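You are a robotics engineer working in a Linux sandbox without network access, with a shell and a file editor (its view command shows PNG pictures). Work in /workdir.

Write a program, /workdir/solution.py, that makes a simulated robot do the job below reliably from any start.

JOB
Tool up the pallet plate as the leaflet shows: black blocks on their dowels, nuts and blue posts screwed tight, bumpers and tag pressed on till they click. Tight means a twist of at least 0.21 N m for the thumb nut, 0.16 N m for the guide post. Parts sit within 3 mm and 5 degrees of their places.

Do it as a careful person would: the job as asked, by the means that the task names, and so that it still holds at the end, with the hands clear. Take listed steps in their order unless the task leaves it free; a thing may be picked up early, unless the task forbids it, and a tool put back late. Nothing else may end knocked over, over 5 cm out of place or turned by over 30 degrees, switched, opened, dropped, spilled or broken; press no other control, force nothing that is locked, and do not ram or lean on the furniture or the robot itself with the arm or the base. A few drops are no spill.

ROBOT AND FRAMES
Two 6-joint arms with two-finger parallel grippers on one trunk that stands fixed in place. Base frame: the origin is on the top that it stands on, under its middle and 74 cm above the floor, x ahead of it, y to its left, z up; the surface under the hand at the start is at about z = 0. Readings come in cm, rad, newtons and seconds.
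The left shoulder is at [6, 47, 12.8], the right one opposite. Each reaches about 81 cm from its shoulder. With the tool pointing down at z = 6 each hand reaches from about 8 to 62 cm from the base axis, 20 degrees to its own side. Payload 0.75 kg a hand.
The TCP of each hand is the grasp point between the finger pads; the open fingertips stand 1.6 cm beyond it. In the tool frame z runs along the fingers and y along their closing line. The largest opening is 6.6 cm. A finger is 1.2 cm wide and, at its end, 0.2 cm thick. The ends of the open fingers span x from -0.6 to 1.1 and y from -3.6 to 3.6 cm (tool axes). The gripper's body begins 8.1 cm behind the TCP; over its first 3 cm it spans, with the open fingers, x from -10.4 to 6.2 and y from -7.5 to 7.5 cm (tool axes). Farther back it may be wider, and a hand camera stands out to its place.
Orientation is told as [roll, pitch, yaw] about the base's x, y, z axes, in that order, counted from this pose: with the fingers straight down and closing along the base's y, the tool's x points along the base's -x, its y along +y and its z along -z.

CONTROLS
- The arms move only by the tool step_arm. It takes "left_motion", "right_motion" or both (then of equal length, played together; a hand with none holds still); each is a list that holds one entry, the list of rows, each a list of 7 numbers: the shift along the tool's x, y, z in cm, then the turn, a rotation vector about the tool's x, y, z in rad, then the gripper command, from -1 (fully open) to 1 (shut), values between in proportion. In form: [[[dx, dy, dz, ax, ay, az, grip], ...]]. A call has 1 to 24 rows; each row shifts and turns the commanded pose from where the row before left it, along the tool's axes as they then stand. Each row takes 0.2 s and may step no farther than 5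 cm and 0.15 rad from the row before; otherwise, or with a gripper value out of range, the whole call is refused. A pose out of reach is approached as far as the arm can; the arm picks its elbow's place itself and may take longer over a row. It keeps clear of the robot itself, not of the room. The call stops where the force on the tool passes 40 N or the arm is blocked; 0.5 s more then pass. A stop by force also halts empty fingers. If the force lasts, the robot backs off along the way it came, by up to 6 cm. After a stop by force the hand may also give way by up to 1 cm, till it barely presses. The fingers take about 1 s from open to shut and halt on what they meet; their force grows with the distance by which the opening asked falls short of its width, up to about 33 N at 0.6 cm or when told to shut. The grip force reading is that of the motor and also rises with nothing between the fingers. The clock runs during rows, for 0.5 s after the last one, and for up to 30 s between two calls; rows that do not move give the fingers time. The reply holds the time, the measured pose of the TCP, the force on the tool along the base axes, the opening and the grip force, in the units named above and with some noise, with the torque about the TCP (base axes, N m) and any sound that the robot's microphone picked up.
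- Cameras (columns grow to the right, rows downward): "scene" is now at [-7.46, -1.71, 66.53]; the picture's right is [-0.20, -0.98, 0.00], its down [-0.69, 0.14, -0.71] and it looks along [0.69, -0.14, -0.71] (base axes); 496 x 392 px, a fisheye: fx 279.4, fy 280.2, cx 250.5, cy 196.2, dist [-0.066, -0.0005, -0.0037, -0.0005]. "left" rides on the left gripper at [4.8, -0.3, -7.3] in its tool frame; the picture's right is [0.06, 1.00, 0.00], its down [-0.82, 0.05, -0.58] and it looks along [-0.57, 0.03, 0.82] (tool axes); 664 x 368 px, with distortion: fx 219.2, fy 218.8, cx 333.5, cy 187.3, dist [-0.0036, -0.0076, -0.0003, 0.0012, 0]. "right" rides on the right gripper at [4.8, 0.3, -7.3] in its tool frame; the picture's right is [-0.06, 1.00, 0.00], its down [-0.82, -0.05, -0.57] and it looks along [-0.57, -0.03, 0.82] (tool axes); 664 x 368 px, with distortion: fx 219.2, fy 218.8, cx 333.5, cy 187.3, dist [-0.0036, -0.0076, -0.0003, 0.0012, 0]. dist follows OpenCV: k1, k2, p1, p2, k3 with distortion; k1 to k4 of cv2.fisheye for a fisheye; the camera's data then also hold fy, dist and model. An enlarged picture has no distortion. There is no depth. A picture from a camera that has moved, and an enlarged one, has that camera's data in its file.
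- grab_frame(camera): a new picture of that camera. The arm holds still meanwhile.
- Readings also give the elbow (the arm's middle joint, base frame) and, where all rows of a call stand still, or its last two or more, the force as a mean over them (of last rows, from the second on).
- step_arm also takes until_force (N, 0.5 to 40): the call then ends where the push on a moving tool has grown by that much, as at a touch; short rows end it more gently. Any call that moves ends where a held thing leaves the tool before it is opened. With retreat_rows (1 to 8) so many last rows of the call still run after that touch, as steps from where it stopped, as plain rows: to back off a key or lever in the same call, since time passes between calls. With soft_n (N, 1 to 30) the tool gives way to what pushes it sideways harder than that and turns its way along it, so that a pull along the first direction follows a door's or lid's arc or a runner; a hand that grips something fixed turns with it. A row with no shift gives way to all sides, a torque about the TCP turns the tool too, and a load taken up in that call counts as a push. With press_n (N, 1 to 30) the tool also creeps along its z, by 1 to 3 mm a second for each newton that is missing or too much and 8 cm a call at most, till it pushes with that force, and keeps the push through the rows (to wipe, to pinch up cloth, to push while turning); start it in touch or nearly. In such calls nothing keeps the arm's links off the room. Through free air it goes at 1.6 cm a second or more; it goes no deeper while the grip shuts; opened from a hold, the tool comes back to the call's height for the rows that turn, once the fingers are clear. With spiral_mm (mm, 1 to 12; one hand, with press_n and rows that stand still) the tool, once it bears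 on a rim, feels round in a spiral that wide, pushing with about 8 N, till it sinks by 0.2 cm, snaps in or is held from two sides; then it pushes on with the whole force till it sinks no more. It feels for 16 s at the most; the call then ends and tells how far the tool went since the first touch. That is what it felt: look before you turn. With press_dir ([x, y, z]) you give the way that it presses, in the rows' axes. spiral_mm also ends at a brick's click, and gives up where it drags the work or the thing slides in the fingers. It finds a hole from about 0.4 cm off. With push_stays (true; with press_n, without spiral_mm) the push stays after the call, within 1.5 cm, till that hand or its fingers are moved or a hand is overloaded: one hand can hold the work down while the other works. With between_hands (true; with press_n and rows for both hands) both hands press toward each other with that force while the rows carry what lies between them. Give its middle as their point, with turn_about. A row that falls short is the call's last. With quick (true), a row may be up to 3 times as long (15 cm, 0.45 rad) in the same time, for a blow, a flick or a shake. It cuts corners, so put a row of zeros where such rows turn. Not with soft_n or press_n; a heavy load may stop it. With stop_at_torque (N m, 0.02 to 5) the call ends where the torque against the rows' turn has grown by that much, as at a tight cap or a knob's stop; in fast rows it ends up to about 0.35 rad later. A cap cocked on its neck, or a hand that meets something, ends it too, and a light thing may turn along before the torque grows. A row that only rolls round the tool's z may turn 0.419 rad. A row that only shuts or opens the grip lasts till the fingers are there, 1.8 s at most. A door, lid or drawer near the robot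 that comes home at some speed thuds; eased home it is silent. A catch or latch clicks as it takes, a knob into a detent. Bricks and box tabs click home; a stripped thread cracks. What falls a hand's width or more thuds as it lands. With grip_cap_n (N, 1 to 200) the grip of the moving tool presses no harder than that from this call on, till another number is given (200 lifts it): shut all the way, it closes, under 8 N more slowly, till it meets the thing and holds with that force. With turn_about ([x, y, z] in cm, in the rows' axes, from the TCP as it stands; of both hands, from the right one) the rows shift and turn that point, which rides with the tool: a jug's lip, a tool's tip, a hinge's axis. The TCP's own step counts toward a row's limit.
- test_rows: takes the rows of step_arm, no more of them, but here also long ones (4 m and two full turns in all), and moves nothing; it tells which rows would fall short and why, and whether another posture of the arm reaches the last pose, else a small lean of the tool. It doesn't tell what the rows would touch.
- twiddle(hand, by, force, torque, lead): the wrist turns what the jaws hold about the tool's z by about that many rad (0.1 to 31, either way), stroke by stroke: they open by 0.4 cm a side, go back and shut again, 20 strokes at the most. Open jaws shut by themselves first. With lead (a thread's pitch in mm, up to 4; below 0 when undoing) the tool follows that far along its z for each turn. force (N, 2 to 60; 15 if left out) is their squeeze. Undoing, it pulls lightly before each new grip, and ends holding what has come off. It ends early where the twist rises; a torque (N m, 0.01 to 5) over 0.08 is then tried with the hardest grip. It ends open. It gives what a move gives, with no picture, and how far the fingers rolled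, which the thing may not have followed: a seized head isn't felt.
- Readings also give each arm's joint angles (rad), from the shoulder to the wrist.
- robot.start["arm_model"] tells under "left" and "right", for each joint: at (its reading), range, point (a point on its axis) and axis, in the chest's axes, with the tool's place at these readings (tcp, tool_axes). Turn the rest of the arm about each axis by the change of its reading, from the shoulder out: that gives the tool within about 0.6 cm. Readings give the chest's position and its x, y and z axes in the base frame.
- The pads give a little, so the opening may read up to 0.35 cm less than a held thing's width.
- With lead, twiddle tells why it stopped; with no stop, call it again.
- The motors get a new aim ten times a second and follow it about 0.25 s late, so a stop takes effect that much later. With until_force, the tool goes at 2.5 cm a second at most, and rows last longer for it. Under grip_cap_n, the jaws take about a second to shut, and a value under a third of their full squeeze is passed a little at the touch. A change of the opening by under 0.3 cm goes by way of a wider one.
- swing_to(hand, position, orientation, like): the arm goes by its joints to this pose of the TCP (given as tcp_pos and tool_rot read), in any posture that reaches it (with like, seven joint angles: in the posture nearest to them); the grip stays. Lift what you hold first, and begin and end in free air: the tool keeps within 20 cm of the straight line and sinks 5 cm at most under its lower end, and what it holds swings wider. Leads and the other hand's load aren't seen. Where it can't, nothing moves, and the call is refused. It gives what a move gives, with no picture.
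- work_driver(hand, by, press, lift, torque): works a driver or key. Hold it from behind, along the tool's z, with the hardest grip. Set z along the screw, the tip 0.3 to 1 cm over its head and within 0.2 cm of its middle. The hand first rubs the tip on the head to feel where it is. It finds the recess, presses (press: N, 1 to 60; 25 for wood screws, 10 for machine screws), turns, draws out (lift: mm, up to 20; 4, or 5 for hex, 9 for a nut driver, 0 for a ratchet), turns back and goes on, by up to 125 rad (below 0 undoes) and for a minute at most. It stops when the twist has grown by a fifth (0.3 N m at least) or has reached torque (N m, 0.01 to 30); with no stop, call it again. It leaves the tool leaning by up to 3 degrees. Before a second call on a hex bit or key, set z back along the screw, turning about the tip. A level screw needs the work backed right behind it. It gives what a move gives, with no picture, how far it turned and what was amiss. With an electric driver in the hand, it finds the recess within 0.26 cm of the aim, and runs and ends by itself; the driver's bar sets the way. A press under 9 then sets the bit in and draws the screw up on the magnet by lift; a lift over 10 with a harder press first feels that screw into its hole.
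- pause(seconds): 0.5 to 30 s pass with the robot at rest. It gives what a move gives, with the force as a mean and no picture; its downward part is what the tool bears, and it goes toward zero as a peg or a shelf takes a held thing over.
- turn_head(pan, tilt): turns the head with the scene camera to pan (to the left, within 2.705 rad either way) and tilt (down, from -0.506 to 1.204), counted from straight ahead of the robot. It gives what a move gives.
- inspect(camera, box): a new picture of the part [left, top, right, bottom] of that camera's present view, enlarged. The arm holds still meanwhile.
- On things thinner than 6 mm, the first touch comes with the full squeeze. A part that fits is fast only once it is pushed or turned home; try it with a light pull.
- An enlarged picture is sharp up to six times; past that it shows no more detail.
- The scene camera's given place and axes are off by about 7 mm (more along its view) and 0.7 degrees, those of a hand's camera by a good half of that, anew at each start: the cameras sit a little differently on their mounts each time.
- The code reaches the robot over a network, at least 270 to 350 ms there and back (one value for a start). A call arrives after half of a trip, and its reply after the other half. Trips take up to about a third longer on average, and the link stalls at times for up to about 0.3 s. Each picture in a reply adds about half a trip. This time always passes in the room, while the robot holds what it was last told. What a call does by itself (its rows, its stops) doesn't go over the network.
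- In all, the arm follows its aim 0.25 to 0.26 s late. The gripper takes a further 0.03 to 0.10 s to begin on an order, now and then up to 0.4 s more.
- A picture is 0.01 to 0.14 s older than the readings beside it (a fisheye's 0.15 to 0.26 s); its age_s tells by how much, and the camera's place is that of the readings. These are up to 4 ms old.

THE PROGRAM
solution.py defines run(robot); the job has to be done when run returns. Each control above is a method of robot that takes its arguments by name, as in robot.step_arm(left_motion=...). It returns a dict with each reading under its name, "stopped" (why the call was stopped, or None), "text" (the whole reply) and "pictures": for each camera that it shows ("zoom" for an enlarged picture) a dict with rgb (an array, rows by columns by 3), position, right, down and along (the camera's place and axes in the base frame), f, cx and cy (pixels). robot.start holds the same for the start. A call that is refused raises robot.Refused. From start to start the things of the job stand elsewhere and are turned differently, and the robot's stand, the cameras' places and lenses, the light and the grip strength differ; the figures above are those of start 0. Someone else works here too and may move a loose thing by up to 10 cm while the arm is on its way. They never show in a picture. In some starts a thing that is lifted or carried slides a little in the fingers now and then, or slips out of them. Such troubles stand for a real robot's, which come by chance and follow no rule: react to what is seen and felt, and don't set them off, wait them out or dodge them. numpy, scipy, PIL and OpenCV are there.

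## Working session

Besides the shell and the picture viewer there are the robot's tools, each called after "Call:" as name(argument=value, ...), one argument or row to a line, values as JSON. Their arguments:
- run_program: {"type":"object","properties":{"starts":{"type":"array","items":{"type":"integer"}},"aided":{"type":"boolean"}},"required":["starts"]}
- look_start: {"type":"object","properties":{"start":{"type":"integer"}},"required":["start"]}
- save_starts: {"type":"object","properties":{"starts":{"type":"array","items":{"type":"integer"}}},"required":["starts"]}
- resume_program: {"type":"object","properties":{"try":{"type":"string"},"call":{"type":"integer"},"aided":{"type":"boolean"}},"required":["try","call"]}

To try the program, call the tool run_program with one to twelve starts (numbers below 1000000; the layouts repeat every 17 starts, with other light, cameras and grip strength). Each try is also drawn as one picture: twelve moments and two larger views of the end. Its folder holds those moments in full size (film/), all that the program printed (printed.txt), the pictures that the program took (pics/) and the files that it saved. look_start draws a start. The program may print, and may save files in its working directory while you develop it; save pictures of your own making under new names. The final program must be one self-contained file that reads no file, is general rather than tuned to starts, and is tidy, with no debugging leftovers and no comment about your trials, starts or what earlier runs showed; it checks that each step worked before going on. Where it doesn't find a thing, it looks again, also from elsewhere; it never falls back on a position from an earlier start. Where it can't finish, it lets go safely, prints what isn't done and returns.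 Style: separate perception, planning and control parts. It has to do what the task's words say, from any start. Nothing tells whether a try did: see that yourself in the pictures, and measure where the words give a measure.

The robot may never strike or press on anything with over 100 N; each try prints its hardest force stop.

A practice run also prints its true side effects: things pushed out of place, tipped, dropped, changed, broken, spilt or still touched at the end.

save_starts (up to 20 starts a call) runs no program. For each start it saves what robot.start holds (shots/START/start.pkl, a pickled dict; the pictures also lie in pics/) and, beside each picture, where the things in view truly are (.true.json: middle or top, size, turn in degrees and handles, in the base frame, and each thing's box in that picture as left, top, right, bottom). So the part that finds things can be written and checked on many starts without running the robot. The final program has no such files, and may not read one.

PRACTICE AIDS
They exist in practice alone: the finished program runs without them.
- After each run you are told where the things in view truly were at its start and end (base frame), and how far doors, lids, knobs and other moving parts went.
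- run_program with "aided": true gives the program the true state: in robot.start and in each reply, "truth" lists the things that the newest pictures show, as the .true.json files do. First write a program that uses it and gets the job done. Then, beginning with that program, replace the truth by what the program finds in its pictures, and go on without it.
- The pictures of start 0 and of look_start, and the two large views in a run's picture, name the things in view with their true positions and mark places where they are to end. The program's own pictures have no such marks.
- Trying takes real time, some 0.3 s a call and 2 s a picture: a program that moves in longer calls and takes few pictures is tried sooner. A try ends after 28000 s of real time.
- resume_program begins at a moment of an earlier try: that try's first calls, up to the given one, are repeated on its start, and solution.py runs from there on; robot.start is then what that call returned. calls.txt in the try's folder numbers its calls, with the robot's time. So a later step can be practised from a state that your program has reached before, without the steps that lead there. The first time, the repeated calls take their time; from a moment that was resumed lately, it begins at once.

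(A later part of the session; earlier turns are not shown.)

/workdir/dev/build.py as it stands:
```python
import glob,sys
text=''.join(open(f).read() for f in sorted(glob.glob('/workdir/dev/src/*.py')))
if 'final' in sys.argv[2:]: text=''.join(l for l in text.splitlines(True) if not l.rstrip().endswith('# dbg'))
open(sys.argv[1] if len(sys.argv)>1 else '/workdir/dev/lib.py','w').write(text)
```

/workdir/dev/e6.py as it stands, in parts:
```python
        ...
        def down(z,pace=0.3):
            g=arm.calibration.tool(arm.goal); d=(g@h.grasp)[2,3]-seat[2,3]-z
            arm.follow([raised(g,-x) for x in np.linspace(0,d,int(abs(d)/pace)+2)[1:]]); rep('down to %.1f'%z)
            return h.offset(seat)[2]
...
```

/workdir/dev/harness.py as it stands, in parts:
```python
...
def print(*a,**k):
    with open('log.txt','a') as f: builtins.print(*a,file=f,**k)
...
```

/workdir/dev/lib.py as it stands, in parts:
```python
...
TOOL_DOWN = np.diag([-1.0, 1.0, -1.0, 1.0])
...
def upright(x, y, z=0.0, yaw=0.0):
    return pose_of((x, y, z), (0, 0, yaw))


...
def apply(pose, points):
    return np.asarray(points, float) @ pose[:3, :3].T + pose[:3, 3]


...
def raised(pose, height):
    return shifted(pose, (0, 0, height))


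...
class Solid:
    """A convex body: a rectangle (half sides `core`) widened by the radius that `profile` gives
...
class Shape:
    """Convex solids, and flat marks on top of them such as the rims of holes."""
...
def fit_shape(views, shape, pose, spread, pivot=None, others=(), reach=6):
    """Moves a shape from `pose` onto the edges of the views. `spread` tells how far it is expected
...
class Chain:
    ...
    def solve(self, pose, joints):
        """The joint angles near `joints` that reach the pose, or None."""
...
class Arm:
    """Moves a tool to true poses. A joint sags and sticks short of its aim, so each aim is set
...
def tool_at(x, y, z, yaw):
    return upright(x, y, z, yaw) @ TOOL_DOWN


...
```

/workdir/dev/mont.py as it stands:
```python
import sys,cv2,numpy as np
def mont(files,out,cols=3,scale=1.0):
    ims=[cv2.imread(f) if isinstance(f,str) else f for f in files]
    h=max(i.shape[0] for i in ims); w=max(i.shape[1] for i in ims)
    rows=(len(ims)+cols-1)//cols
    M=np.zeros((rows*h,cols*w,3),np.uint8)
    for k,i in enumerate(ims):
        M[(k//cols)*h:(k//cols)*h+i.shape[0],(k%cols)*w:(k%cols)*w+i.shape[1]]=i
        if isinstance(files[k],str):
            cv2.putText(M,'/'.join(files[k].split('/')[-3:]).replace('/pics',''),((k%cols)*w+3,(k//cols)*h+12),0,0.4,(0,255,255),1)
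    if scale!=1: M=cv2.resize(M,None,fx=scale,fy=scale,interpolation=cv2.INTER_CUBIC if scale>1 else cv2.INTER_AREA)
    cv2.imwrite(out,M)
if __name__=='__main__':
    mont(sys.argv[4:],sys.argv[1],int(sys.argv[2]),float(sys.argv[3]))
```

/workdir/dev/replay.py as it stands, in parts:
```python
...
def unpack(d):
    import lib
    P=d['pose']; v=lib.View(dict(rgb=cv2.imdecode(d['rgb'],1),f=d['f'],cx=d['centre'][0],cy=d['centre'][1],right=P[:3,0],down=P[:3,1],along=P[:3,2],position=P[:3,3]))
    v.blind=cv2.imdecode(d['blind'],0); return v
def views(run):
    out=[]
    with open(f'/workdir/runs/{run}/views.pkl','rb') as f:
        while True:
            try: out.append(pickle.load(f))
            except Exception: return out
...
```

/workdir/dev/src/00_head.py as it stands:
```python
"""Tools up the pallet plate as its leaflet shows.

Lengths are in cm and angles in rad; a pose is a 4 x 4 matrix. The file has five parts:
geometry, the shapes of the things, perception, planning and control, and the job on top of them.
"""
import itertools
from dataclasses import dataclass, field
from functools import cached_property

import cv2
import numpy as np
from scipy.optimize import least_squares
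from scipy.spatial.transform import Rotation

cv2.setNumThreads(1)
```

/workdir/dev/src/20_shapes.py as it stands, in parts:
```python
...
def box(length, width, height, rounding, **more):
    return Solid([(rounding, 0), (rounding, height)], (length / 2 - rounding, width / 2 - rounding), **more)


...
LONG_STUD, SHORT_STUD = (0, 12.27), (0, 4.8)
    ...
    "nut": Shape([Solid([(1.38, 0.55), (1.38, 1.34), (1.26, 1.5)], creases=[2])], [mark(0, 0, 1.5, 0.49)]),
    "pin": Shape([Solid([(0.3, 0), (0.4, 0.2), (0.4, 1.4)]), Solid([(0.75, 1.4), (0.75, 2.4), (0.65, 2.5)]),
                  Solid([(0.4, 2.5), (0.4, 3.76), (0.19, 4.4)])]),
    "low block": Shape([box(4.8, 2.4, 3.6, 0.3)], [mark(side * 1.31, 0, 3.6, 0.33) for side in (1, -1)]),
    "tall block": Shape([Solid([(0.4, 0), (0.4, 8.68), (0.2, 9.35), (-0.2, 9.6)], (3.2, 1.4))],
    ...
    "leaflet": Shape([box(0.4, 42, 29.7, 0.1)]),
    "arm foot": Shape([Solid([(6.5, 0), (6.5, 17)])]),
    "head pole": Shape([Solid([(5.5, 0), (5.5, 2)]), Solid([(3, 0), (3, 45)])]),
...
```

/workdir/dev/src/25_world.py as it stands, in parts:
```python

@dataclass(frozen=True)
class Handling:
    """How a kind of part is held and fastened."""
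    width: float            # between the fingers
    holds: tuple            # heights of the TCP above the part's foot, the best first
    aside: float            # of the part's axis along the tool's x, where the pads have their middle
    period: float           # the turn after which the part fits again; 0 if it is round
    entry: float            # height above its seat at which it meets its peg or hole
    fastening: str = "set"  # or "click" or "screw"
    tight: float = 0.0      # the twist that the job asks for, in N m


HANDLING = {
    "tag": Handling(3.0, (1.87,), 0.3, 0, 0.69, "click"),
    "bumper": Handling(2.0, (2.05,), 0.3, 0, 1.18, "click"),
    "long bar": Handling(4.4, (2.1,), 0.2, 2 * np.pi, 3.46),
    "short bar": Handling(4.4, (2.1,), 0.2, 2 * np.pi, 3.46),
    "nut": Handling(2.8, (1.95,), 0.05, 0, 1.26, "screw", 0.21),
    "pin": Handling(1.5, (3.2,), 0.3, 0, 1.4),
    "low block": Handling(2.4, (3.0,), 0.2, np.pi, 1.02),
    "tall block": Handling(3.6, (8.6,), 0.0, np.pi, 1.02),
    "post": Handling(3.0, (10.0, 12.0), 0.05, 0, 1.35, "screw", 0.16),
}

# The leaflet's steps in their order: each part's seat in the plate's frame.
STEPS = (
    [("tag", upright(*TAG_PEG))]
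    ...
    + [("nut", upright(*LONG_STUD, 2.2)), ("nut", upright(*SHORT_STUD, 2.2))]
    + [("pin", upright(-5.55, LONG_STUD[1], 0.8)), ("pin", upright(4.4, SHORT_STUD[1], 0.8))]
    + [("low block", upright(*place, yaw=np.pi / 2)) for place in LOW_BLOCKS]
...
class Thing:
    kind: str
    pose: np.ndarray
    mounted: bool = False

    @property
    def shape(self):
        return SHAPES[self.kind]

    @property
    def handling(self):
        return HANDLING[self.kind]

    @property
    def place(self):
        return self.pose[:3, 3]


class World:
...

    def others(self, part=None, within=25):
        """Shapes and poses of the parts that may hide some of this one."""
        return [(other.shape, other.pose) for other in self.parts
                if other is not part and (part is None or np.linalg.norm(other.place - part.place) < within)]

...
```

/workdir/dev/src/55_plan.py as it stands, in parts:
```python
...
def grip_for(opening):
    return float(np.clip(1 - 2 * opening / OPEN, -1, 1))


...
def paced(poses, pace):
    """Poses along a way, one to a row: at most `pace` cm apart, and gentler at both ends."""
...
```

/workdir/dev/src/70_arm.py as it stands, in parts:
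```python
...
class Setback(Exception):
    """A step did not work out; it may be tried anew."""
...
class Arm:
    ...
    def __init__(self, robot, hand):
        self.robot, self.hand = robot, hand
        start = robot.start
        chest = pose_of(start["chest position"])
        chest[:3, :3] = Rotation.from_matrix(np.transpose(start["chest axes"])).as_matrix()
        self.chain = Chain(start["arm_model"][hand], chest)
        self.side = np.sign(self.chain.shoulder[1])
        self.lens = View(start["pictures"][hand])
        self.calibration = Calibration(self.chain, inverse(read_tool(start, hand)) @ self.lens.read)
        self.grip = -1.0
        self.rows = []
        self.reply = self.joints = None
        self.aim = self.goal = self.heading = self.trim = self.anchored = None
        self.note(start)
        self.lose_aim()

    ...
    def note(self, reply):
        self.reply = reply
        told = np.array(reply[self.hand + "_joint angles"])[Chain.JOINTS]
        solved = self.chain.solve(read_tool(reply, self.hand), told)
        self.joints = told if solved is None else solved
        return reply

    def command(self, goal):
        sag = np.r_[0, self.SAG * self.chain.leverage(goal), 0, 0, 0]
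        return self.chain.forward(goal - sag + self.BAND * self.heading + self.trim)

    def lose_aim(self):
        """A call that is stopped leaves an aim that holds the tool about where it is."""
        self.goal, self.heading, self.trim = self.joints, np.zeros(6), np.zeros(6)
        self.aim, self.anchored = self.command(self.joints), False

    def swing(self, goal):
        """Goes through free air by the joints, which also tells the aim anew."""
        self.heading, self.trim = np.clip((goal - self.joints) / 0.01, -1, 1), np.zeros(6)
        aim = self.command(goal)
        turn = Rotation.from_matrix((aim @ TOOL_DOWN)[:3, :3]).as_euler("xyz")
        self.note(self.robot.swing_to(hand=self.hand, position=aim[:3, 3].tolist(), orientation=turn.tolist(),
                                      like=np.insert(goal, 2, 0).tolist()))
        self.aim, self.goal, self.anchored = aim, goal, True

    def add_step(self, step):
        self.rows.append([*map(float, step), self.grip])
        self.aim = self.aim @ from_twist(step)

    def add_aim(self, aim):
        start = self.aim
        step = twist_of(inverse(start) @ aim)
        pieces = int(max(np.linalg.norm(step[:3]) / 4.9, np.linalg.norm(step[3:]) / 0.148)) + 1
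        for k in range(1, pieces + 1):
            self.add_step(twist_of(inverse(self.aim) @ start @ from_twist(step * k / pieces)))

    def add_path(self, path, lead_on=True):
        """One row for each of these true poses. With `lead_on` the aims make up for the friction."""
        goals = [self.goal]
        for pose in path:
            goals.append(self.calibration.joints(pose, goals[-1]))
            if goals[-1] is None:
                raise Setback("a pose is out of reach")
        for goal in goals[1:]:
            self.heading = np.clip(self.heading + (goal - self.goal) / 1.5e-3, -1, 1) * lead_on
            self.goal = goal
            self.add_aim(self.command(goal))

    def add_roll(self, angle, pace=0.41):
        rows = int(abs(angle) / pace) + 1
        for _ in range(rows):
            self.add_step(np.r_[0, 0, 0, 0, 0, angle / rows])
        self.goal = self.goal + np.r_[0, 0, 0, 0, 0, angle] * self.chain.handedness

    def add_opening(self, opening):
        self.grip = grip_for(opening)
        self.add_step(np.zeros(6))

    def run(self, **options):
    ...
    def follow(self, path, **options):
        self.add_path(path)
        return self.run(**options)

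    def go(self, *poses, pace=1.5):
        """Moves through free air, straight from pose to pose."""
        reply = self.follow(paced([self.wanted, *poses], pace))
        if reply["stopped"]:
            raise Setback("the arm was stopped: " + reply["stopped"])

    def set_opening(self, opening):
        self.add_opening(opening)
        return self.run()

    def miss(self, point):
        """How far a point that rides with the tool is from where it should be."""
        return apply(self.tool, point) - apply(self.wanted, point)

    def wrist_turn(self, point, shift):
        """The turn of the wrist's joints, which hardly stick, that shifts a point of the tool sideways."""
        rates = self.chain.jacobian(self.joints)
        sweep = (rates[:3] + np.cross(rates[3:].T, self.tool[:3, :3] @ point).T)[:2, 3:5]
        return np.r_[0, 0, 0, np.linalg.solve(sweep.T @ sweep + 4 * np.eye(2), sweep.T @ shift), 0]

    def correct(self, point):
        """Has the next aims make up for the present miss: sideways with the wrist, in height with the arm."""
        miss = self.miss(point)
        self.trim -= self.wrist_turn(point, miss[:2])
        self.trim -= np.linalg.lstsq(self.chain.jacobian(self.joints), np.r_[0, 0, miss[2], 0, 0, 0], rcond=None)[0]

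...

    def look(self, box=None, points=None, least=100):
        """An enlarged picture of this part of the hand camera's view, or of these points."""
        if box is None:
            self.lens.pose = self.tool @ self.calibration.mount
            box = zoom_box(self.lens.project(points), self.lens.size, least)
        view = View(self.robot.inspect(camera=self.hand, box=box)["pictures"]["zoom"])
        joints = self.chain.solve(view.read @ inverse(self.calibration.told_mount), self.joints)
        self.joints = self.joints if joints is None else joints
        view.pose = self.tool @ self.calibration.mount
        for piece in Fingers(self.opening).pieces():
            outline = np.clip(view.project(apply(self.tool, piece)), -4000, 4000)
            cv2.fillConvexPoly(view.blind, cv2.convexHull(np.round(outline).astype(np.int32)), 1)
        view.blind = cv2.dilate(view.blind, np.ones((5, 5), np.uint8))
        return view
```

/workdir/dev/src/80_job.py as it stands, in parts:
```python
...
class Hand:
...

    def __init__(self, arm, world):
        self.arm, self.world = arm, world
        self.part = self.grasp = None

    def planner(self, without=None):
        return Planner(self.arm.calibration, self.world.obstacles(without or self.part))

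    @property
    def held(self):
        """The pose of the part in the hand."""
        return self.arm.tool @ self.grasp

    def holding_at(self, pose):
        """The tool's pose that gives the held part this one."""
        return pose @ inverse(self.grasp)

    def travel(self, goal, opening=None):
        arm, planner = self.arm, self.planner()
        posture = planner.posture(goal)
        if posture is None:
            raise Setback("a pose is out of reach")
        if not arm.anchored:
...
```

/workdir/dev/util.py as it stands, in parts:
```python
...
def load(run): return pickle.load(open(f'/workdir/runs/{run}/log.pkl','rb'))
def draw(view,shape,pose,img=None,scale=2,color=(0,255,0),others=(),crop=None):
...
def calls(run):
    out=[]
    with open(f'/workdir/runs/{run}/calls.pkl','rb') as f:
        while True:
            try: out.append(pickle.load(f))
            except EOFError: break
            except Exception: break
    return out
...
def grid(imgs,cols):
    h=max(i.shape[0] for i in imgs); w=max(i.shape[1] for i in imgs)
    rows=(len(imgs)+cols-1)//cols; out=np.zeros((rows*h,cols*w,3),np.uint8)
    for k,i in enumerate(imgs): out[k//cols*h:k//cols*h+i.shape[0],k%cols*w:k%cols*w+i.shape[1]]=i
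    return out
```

View /workdir/view/t.png

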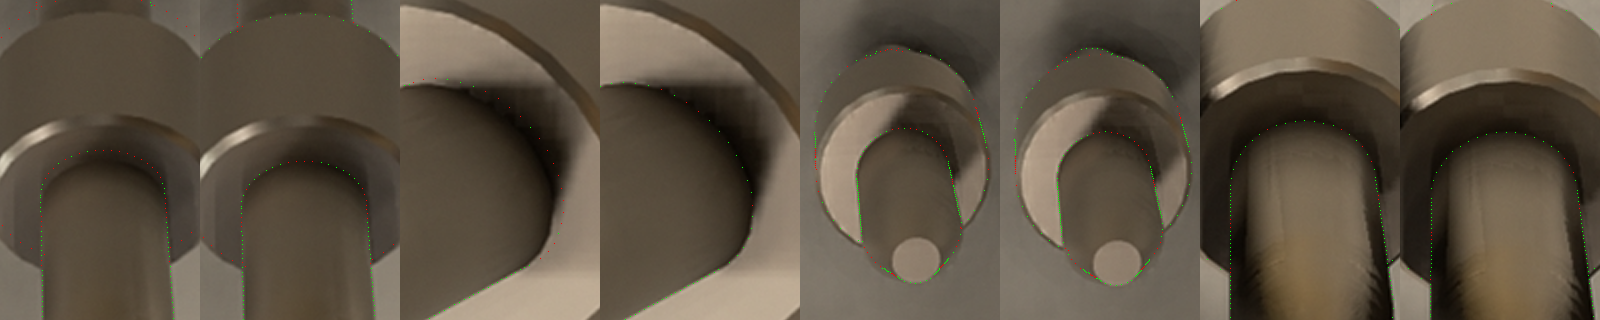

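```bash
cd /workdir/dev; cat > t.py <<'E'
from util import *
import lib; from lib import *
from replay import views,unpack
V=[d for d in views('013_start1') if 'pin' in d['name'] or d['name']=='side']
V=[d for d in V if np.linalg.norm(d['fit'][:2,3]-[36.7,23.1])<1 or 'held' in d['name']][:8]
U=[(unpack(d),d) for d in V]; U=[((v[0] if isinstance(v,tuple) else v),d) for v,d in U]
def S(p):
    a,b,c,d,e,f,g,r=p
    return Shape([Solid([(a, 0), (0.4, b), (0.4, c)]), Solid([(r, c), (r, d-g), (r-g, d)],creases=[2]), Solid([(0.4, d), (0.4, e), (f, 4.4)],creases=[2])])
def sc(p,show=False):
    sh=S(p); F=[fit_shape([v],sh,d['fit'],np.r_[.3,.3,.3,.004,.004,1e-4] if 'held' not in d['name'] else np.r_[.3,.3,.3,.05,.05,1e-4],reach=4) for v,d in U]
    if show: return F
    return np.mean([f.score for f in F])
p=np.array([.3,.2,1.6,2.6,3.76,.19,.08,.75]); best=sc(p); print(best)
for st in (.06,.025):
    for i in range(8):
        for s in (1,-1):
            while True:
                q=p.copy(); q[i]+=s*st*(0.4 if i in(5,6,7) else 1); v=sc(q)
                if v>best+1e-3: p,best=q,v
                else: break
    print(p,best)
ims=[]
for (v,d),f in zip(U,sc(p,True)):
    print(d['name'],round(f.score,2),f.pose[:3,3],np.degrees(f.pose[:2,2])); ims.append(cv2.resize(draw(v,S(p),f.pose,scale=3),None,fx=.25,fy=.25,interpolation=cv2.INTER_AREA))
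cv2.imwrite('/workdir/view/t.png',grid(ims[:6],3))
E
time python3 t.py
```

```text
0.47499955020252704
[0.3  0.2  1.54 2.66 3.88 0.19 0.08 0.75] 0.5473965704627586
[0.275 0.125 1.54  2.66  3.88  0.18  0.08  0.75 ] 0.6142472578741701
side 0.59 [36.793 23.077  0.132] [0.038 0.198]
side 0.66 [36.603 23.047  0.235] [0.076 0.462]
take pin 0.63 [36.673 23.18   0.146] [-0.129  0.267]
held pin 0.64 [36.641 23.168  2.886] [-0.857 -0.105]
held pin 0.66 [25.466  9.842  5.376] [ 0.506 -1.527]
held pin 0.61 [24.599 12.307  3.065] [ 0.937 -1.211]
held pin 0.65 [25.514  9.768  5.186] [ 0.637 -1.78 ]
held pin 0.48 [25.067 12.111  3.436] [ 0.654 -0.488]
real	0m12.646s
user	0m12.716s
sys	0m0.124s
```

View /workdir/view/t.png

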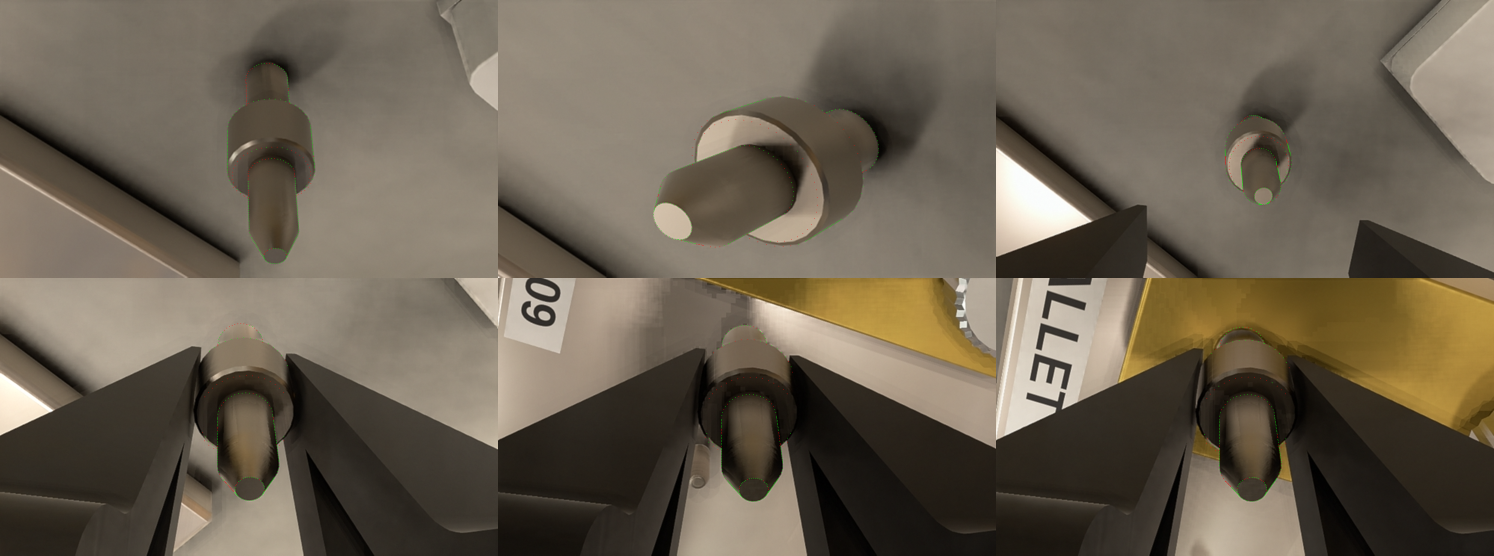

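```bash
cd /workdir/dev; cat > t.py <<'E'
from util import *
import json
for run in ('011_start0','011_start3','012_start1','012_start3','012_start7'):
    C=calls(run)
    for k,(n,kw,r) in enumerate(C):
        t=r.get('text','')
        if 'heard' in t or 'left the tool' in t:
            h='left' if 'left_motion' in kw else 'right'
            print(run,k,n,{a:b for a,b in kw.items() if 'motion' not in a and a!='press_dir'},[l for l in t.split('\n') if 'heard' in l],r['stopped'],r.get(h+'_contact_force'),r[h+'_tcp_pos'],C[k-1][2].get(h+'_tcp_pos'))
            keys=list(r)
print(keys)
seen=set()
for run in ('014_start1','014_start3','013_start7','013_start5','011_start0'):
    for n,kw,r in calls(run):
        T=r.get('truth') or []; T=T['things'] if isinstance(T,dict) else T
        for t in T:
            if not any(k in t['name'] for k in('bar','pin','block','nut','post','bumper','tag')):
                s=(t['name'],tuple(t['centre']),tuple(t['size']),t['yaw'])
                if s not in seen: seen.add(s); print(run,s)
E
python3 t.py | cut -c1-260
```

```text
011_start0 46 step_arm {'press_n': 22, 'spiral_mm': 3} ['heard: snap'] stopped in row 5 (left hand): it sank and bears again, or is held from two sides; the commanded pose is now the measured one [0.1, -3.0, -1.0] [22.31, -4.47, 2.8] [22.35, -4.4, 3.73]
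011_start0 94 step_arm {'press_n': 22, 'spiral_mm': 3} ['heard: snap'] stopped in row 5 (right hand): it sank and bears again, or is held from two sides; the commanded pose is now the measured one [0.5, 2.5, 2.5] [21.0, -22.12, 3.08] [21.05, -22.23, 4.46]
011_start0 113 step_arm {} [] stopped in row 8 (left hand): the held thing left the tool; the commanded pose is now the measured one [-3.5, 7.6, 0.5] [19.52, 0.54, 7.01] None
011_start3 50 step_arm {'press_n': 22, 'spiral_mm': 3} ['heard: snap'] stopped in row 5 (left hand): it sank and bears again, or is held from two sides; the commanded pose is now the measured one [0.7, -3.2, 2.5] [21.69, 5.27, 2.97] [21.7, 5.39, 3.71]
011_start3 74 step_arm {'press_n': 22, 'spiral_mm': 3} ['heard: snap'] stopped in row 5 (left hand): it sank and bears again, or is held from two sides; the commanded pose is now the measured one [-1.3, 1.4, 0.0] [37.63, 22.18, 3.05] [37.7, 22.15, 4.26]
011_start3 96 step_arm {'press_n': 22, 'spiral_mm': 3} ['heard: snap'] stopped in row 5 (right hand): it sank and bears again, or is held from two sides; the commanded pose is now the measured one [0.6, 0.9, 0.3] [37.85, -12.18, 3.11] [37.98, -12.24, 4.39]
011_start3 115 step_arm {'press_n': 22, 'spiral_mm': 3} ['heard: snap'] stopped in row 5 (right hand): it sank and bears again, or is held from two sides; the commanded pose is now the measured one [0.4, -2.0, 0.7] [20.97, -12.62, 3.02] [21.04, -12.64, 4.3]
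011_start3 207 step_arm {} [] stopped in row 5 (left hand): the held thing left the tool; the commanded pose is now the measured one [1.3, -1.4, 3.6] [29.26, 9.56, 8.25] [29.24, 9.94, 4.8]
012_start1 54 step_arm {} [] stopped in row 1 (right hand): the held thing left the tool; the commanded pose is now the measured one [3.4, 3.1, 0.2] [20.03, -40.7, 11.31] None
012_start3 128 step_arm {'stop_at_torque': 0.3} [] stopped in row 8 (left hand): the held thing left the tool; the commanded pose is now the measured one [1.7, -1.7, 0.9] [27.73, 16.6, 6.18] [29.36, 17.33, 6.32]
012_start7 35 step_arm {'press_n': 22, 'spiral_mm': 7} ['heard: snap'] stopped in row 3 (right hand): it sank and bears again, or is held from two sides; the commanded pose is now the measured one [0.0, 0.2, 0.3] [38.14, -22.05, 2.93] [38.37, -22.09, 4.5]
012_start7 38 step_arm {} ['heard: pop'] None [2.8, 2.3, -3.6] [38.28, -22.0, 3.1] [38.14, -22.05, 2.94]
012_start7 61 step_arm {'press_n': 22, 'spiral_mm': 7} ['heard: snap'] stopped in row 3 (right hand): it sank and bears again, or is held from two sides; the commanded pose is now the measured one [-1.0, -3.0, -1.1] [20.71, -22.45, 2.93] [21.12, -21.95, 4.34]
012_start7 63 step_arm {} ['heard: pop'] None [-4.3, -6.7, -1.6] [20.71, -22.4, 3.03] None
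['stopped', 'text', 't', 'left_tcp_pos', 'left_tool_rot', 'left_contact_force', 'left_ft_torque', 'left_width', 'left_grasp_force', 'left_joint angles', 'left_elbow', 'right_tcp_pos', 'right_tool_rot', 'right_contact_force', 'right_ft_torque', 'right_width', '
014_start1 ('leaflet', (58.6, 1.4, 13.3), (42.0, 19.3, 26.5), -93.0)
014_start1 ('stock box', (66.0, 47.6, 9.0), (13.0, 8.0, 6.0), -87.0)
014_start3 ('leaflet', (58.6, -0.9, 13.3), (42.0, 19.3, 26.5), -85.0)
014_start3 ('stock box', (66.0, 52.6, 9.0), (13.0, 8.0, 6.0), -87.0)
013_start7 ('leaflet', (57.0, 1.2, 13.3), (42.0, 19.3, 26.5), -94.0)
013_start7 ('stock box', (66.0, 42.6, 9.0), (13.0, 8.0, 6.0), -87.0)
011_start0 ('leaflet', (52.8, -5.3, 13.3), (42.0, 19.3, 26.5), -97.0)
011_start0 ('stock box', (66.0, 43.0, 3.0), (13.0, 8.0, 6.0), -92.0)
```

```bash
cd /workdir/dev/src; python3 - <<'E'
import re
def sub(f,a,b,n=1):
    s=open(f).read(); assert a in s,(f,a); open(f,'w').write(s.replace(a,b,n))
def cut(f,a,b,new):
    s=open(f).read(); i=s.index(a); j=s.index(b,i) if b else len(s); open(f,'w').write(s[:i]+new+s[j:])
cut('20_shapes.py','    "pin": Shape(','    "low block"','''    "pin": Shape([Solid([(0.28, 0), (0.4, 0.13), (0.4, 1.57)]),
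                  Solid([(0.75, 1.57), (0.75, 2.56), (0.67, 2.64)], creases=[2]),
                  Solid([(0.4, 2.64), (0.4, 3.88), (0.18, 4.4)], creases=[2])]),
''')
sub('20_shapes.py','"arm foot": Shape([Solid([(6.5, 0), (6.5, 17)])]),','"arm foot": Shape([Solid([(8.5, 0), (8.5, 19)])]),\n    "unseen": Shape([box(1, 30, 14, 0.1)]),')
cut('25_world.py','@dataclass(frozen=True)','# The leaflet','''@dataclass(frozen=True)
class Handling:
    """How a kind of part is held and fastened."""
    width: float            # between the fingers
    holds: tuple            # heights of the TCP above the part's foot, the best first
    aside: float            # of the part's axis along the tool's x, where the pads have their middle
    period: float           # the turn after which the part fits again; 0 if it is round
    entry: float            # height above its seat at which it meets its peg or hole
    rest: float = 0.0       # height above its seat down to which it slides freely
    fastening: str = "set"  # or "click" or "screw"
    tight: float = 0.0      # the twist that the job asks for, in N m


HANDLING = {
    "tag": Handling(3.0, (1.87,), 0.3, 0, 0.69, 0.25, "click"),
    "bumper": Handling(2.0, (2.05,), 0.3, 0, 1.18, 0.55, "click"),
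    "long bar": Handling(4.4, (2.1,), 0.2, 2 * np.pi, 3.46),
    "short bar": Handling(4.4, (2.1,), 0.2, 2 * np.pi, 3.46),
    "nut": Handling(2.8, (1.95,), 0.05, 0, 1.26, 0.75, "screw", 0.21),
    "pin": Handling(1.5, (3.2,), 0.3, 0, 1.57),
    "low block": Handling(2.4, (3.0,), 0.2, np.pi, 1.02),
    "tall block": Handling(3.6, (8.6,), 0.0, np.pi, 1.02),
    "post": Handling(3.0, (10.0, 12.0), 0.05, 0, 1.35, 0.85, "screw", 0.16),
}

''')
sub('25_world.py','LONG_STUD[1], 0.8)), ("pin", upright(4.4, SHORT_STUD[1], 0.8))','LONG_STUD[1], 0.63)), ("pin", upright(4.4, SHORT_STUD[1], 0.63))')
sub('25_world.py','''    mounted: bool = False
''','''    mounted: bool = False
    failed_grips: list = field(default_factory=list)
''')
sub('25_world.py','''    def others(self''','''    def loose(self, kind):
        return [part for part in self.parts if part.kind == kind and not part.mounted]

    def others(self''')
# ---- arm
f='70_arm.py'
sub(f,'''        self.rows = []
        self.reply''','''        self.rows = []
        self.clicked = False
        self.reply''')
sub(f,'''    @property
    def twist(self):''','''    @property
    def push(self):
        """The force with which the tool bears down, with the joints' friction."""
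        return self.reply[self.hand + "_contact_force"][2]

    @property
    def twist(self):''')
sub(f,'''        self.reply = reply
''','''        self.reply = reply
        for sound in re.findall(r"snap|click|pop", " ".join(re.findall(r"heard:.*", reply["text"]))):
            self.clicked = sound != "pop"
''')
cut(f,'    def swing(self','    def add_step','''    def swing(self, goal):
        """Goes through free air by the joints, which also tells the aim anew."""
        self.heading, self.trim = np.clip((goal - self.joints) / 0.01, -1, 1), np.zeros(6)
        aim = self.command(goal)
        turn = Rotation.from_matrix((aim @ TOOL_DOWN)[:3, :3]).as_euler("xyz")
        try:
            self.note(self.robot.swing_to(hand=self.hand, position=aim[:3, 3].tolist(), orientation=turn.tolist(),
                                          like=np.insert(goal, 2, 0).tolist()))
        except self.robot.Refused:
            self.add_aim(aim)
            self.run()
        self.aim, self.goal, self.anchored = aim, goal, True
        self.expect_free_air()

    def expect_free_air(self):
        if self.reply["stopped"]:
            self.lose_aim()
            raise Setback("the arm was " + self.reply["stopped"])

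    def joints_for(self, pose):
        joints = self.calibration.joints(pose, self.goal)
        if joints is None:
            raise Setback("a pose is out of reach")
        return joints

''')
cut(f,'    def add_path','    def add_roll','''    def add_path(self, path, lead_on=True):
        """One row for each of these true poses. With `lead_on` the aims make up for the friction."""
        goals = [self.goal]
        for pose in path:
            goals.append(self.calibration.joints(pose, goals[-1]))
            if goals[-1] is None:
                raise Setback("a pose is out of reach")
        for goal in goals[1:]:
            self.heading = np.clip(self.heading + (goal - self.goal) / 1.5e-3, -1, 1) * lead_on
            self.goal = goal
            self.add_aim(self.command(goal))

    def add_ease(self):
        """Takes the push off whatever the tool bears on."""
        self.goal, self.heading, self.trim = self.joints, np.zeros(6), np.zeros(6)
        self.add_aim(self.command(self.goal))

    def add_rest(self, rows):
        for _ in range(rows):
            self.add_step(np.zeros(6))

''')
sub(f,'''        self.grip = grip_for(opening)
        self.add_step(np.zeros(6))''','''        self.grip = grip_for(opening)
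        self.add_rest(1)''')
cut(f,'    def go(self','    def set_opening','''    def go(self, *poses, pace=1.5):
        """Moves through free air, straight from pose to pose."""
        self.follow(paced([self.wanted, *poses], pace))
        self.expect_free_air()

''')
cut(f,'    def miss(self','    def wrist_turn','')
cut(f,'    def correct(self','    def look(self','''    def poise(self, goal):
        """Comes to a pose from above, so that every joint is ready to go on down."""
        self.swing(self.joints_for(raised(goal, 1.3)))
        self.go(goal, pace=0.8)

    def sink(self, goal, point, steered, pace=0.25):
        """Goes straight down to a pose in steps, till it is there or is held up. While a point of
        the tool is more than `steered` above its goal, the wrist keeps it on its line. Returns the
        track of that point, counted from its goal."""
        target = apply(goal, point)
        track, asked = [apply(self.tool, point) - target], [0.0]
        while track[-1][2] > 0.06:
            if track[-1][2] > steered:
                self.trim -= self.wrist_turn(point, np.clip(track[-1][:2], -0.3, 0.3))
            step = np.clip(track[-1][2], 0.15, pace if track[-1][2] > steered else 1.4 * pace)
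            self.follow([raised(self.wanted, -step)])
            self.expect_free_air()
            track.append(apply(self.tool, point) - target)
            asked.append(asked[-1] + step)
            lags = np.array(asked) + np.array(track)[:, 2]
            lag = lags[-1] - lags[-4:].min()
            if (lag > 0.3 and self.push > 4) or (lag > 0.15 and self.push > 9) or lags[-1] - lags.min() > 1.2:
                break
        print('      sink', *[(t * 10).round(1) for t in track[-5:]], 'F', self.push, 't', self.reply['t'])  # dbg
        return np.array(track)

    def press(self, force):
        """Pushes straight down with so many newtons, then eases off."""
        self.add_rest(3)
        return self.run(press_n=force, press_dir=(-self.aim[2, :3]).tolist())

''')
sub('00_head.py','import itertools\n','import itertools\nimport re\n')
open('55_plan.py','a').write('''

class Search:
    """Where a peg or hole may lie, counted from where it was seen, after the places tried in vain."""

    STEP = 0.025
    GRID = np.moveaxis(np.mgrid[-18:19, -18:19], 0, -1) * STEP
    CATCH = 0.095

    def __init__(self):
        squares = np.sum(self.GRID ** 2, axis=2)
        self.odds = np.exp(-0.5 * squares / 0.06 ** 2) + 0.05 * np.exp(-0.5 * squares / 0.15 ** 2)

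    def missed(self, place):
        self.odds *= 1 - 0.85 * np.exp(-(np.linalg.norm(self.GRID - place, axis=2) / self.CATCH) ** 4)

    def best(self):
        return self.GRID.reshape(-1, 2)[cv2.GaussianBlur(self.odds, (0, 0), 0.06 / self.STEP).argmax()]
''')
E
git -C /workdir status >/dev/null 2>&1 || (cd /workdir/dev && git init -q 2>/dev/null; echo init); which git; cp 80_job.py ../old_job.py
```

```text
initwhich: no git in (/usr/local/sbin:/usr/local/bin:/usr/sbin:/usr/bin:/sbin:/bin)
```

```bash
cd /workdir/dev; python3 build.py; cat > t.py <<'E'
from util import *
import lib; from lib import *
st=pickle.load(open('/workdir/shots/3/start.pkl','rb'))
class R: start=st
a=Arm(R,'right'); print(a.chain.range.T)
for z in (11.2,13,15,17,19,21):
    out=[]
    for x,y in ((33.32,1.44),(26.68,1.44),(33.32,-3.56)):
        q=a.chain.solve(tool_at(x,y,z,1.0),np.array([1,.3,1.5,0,1.3,0])*a.chain.handedness); out.append(None if q is None else round(q[2],2))
    print(z,out)
E
python3 t.py
```

```text
[[-3.054 -1.815  0.035 -3.054 -1.833 -3.054]
 [ 3.054  1.222  3.107  3.054  2.199  3.054]]
11.2 [np.float64(0.71), np.float64(1.0), np.float64(1.1)]
13 [np.float64(0.63), np.float64(0.94), np.float64(1.05)]
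15 [np.float64(0.5), np.float64(0.87), np.float64(0.99)]
17 [None, np.float64(0.79), np.float64(0.91)]
19 [None, np.float64(0.68), np.float64(0.83)]
21 [None, np.float64(0.53), np.float64(0.72)]
```

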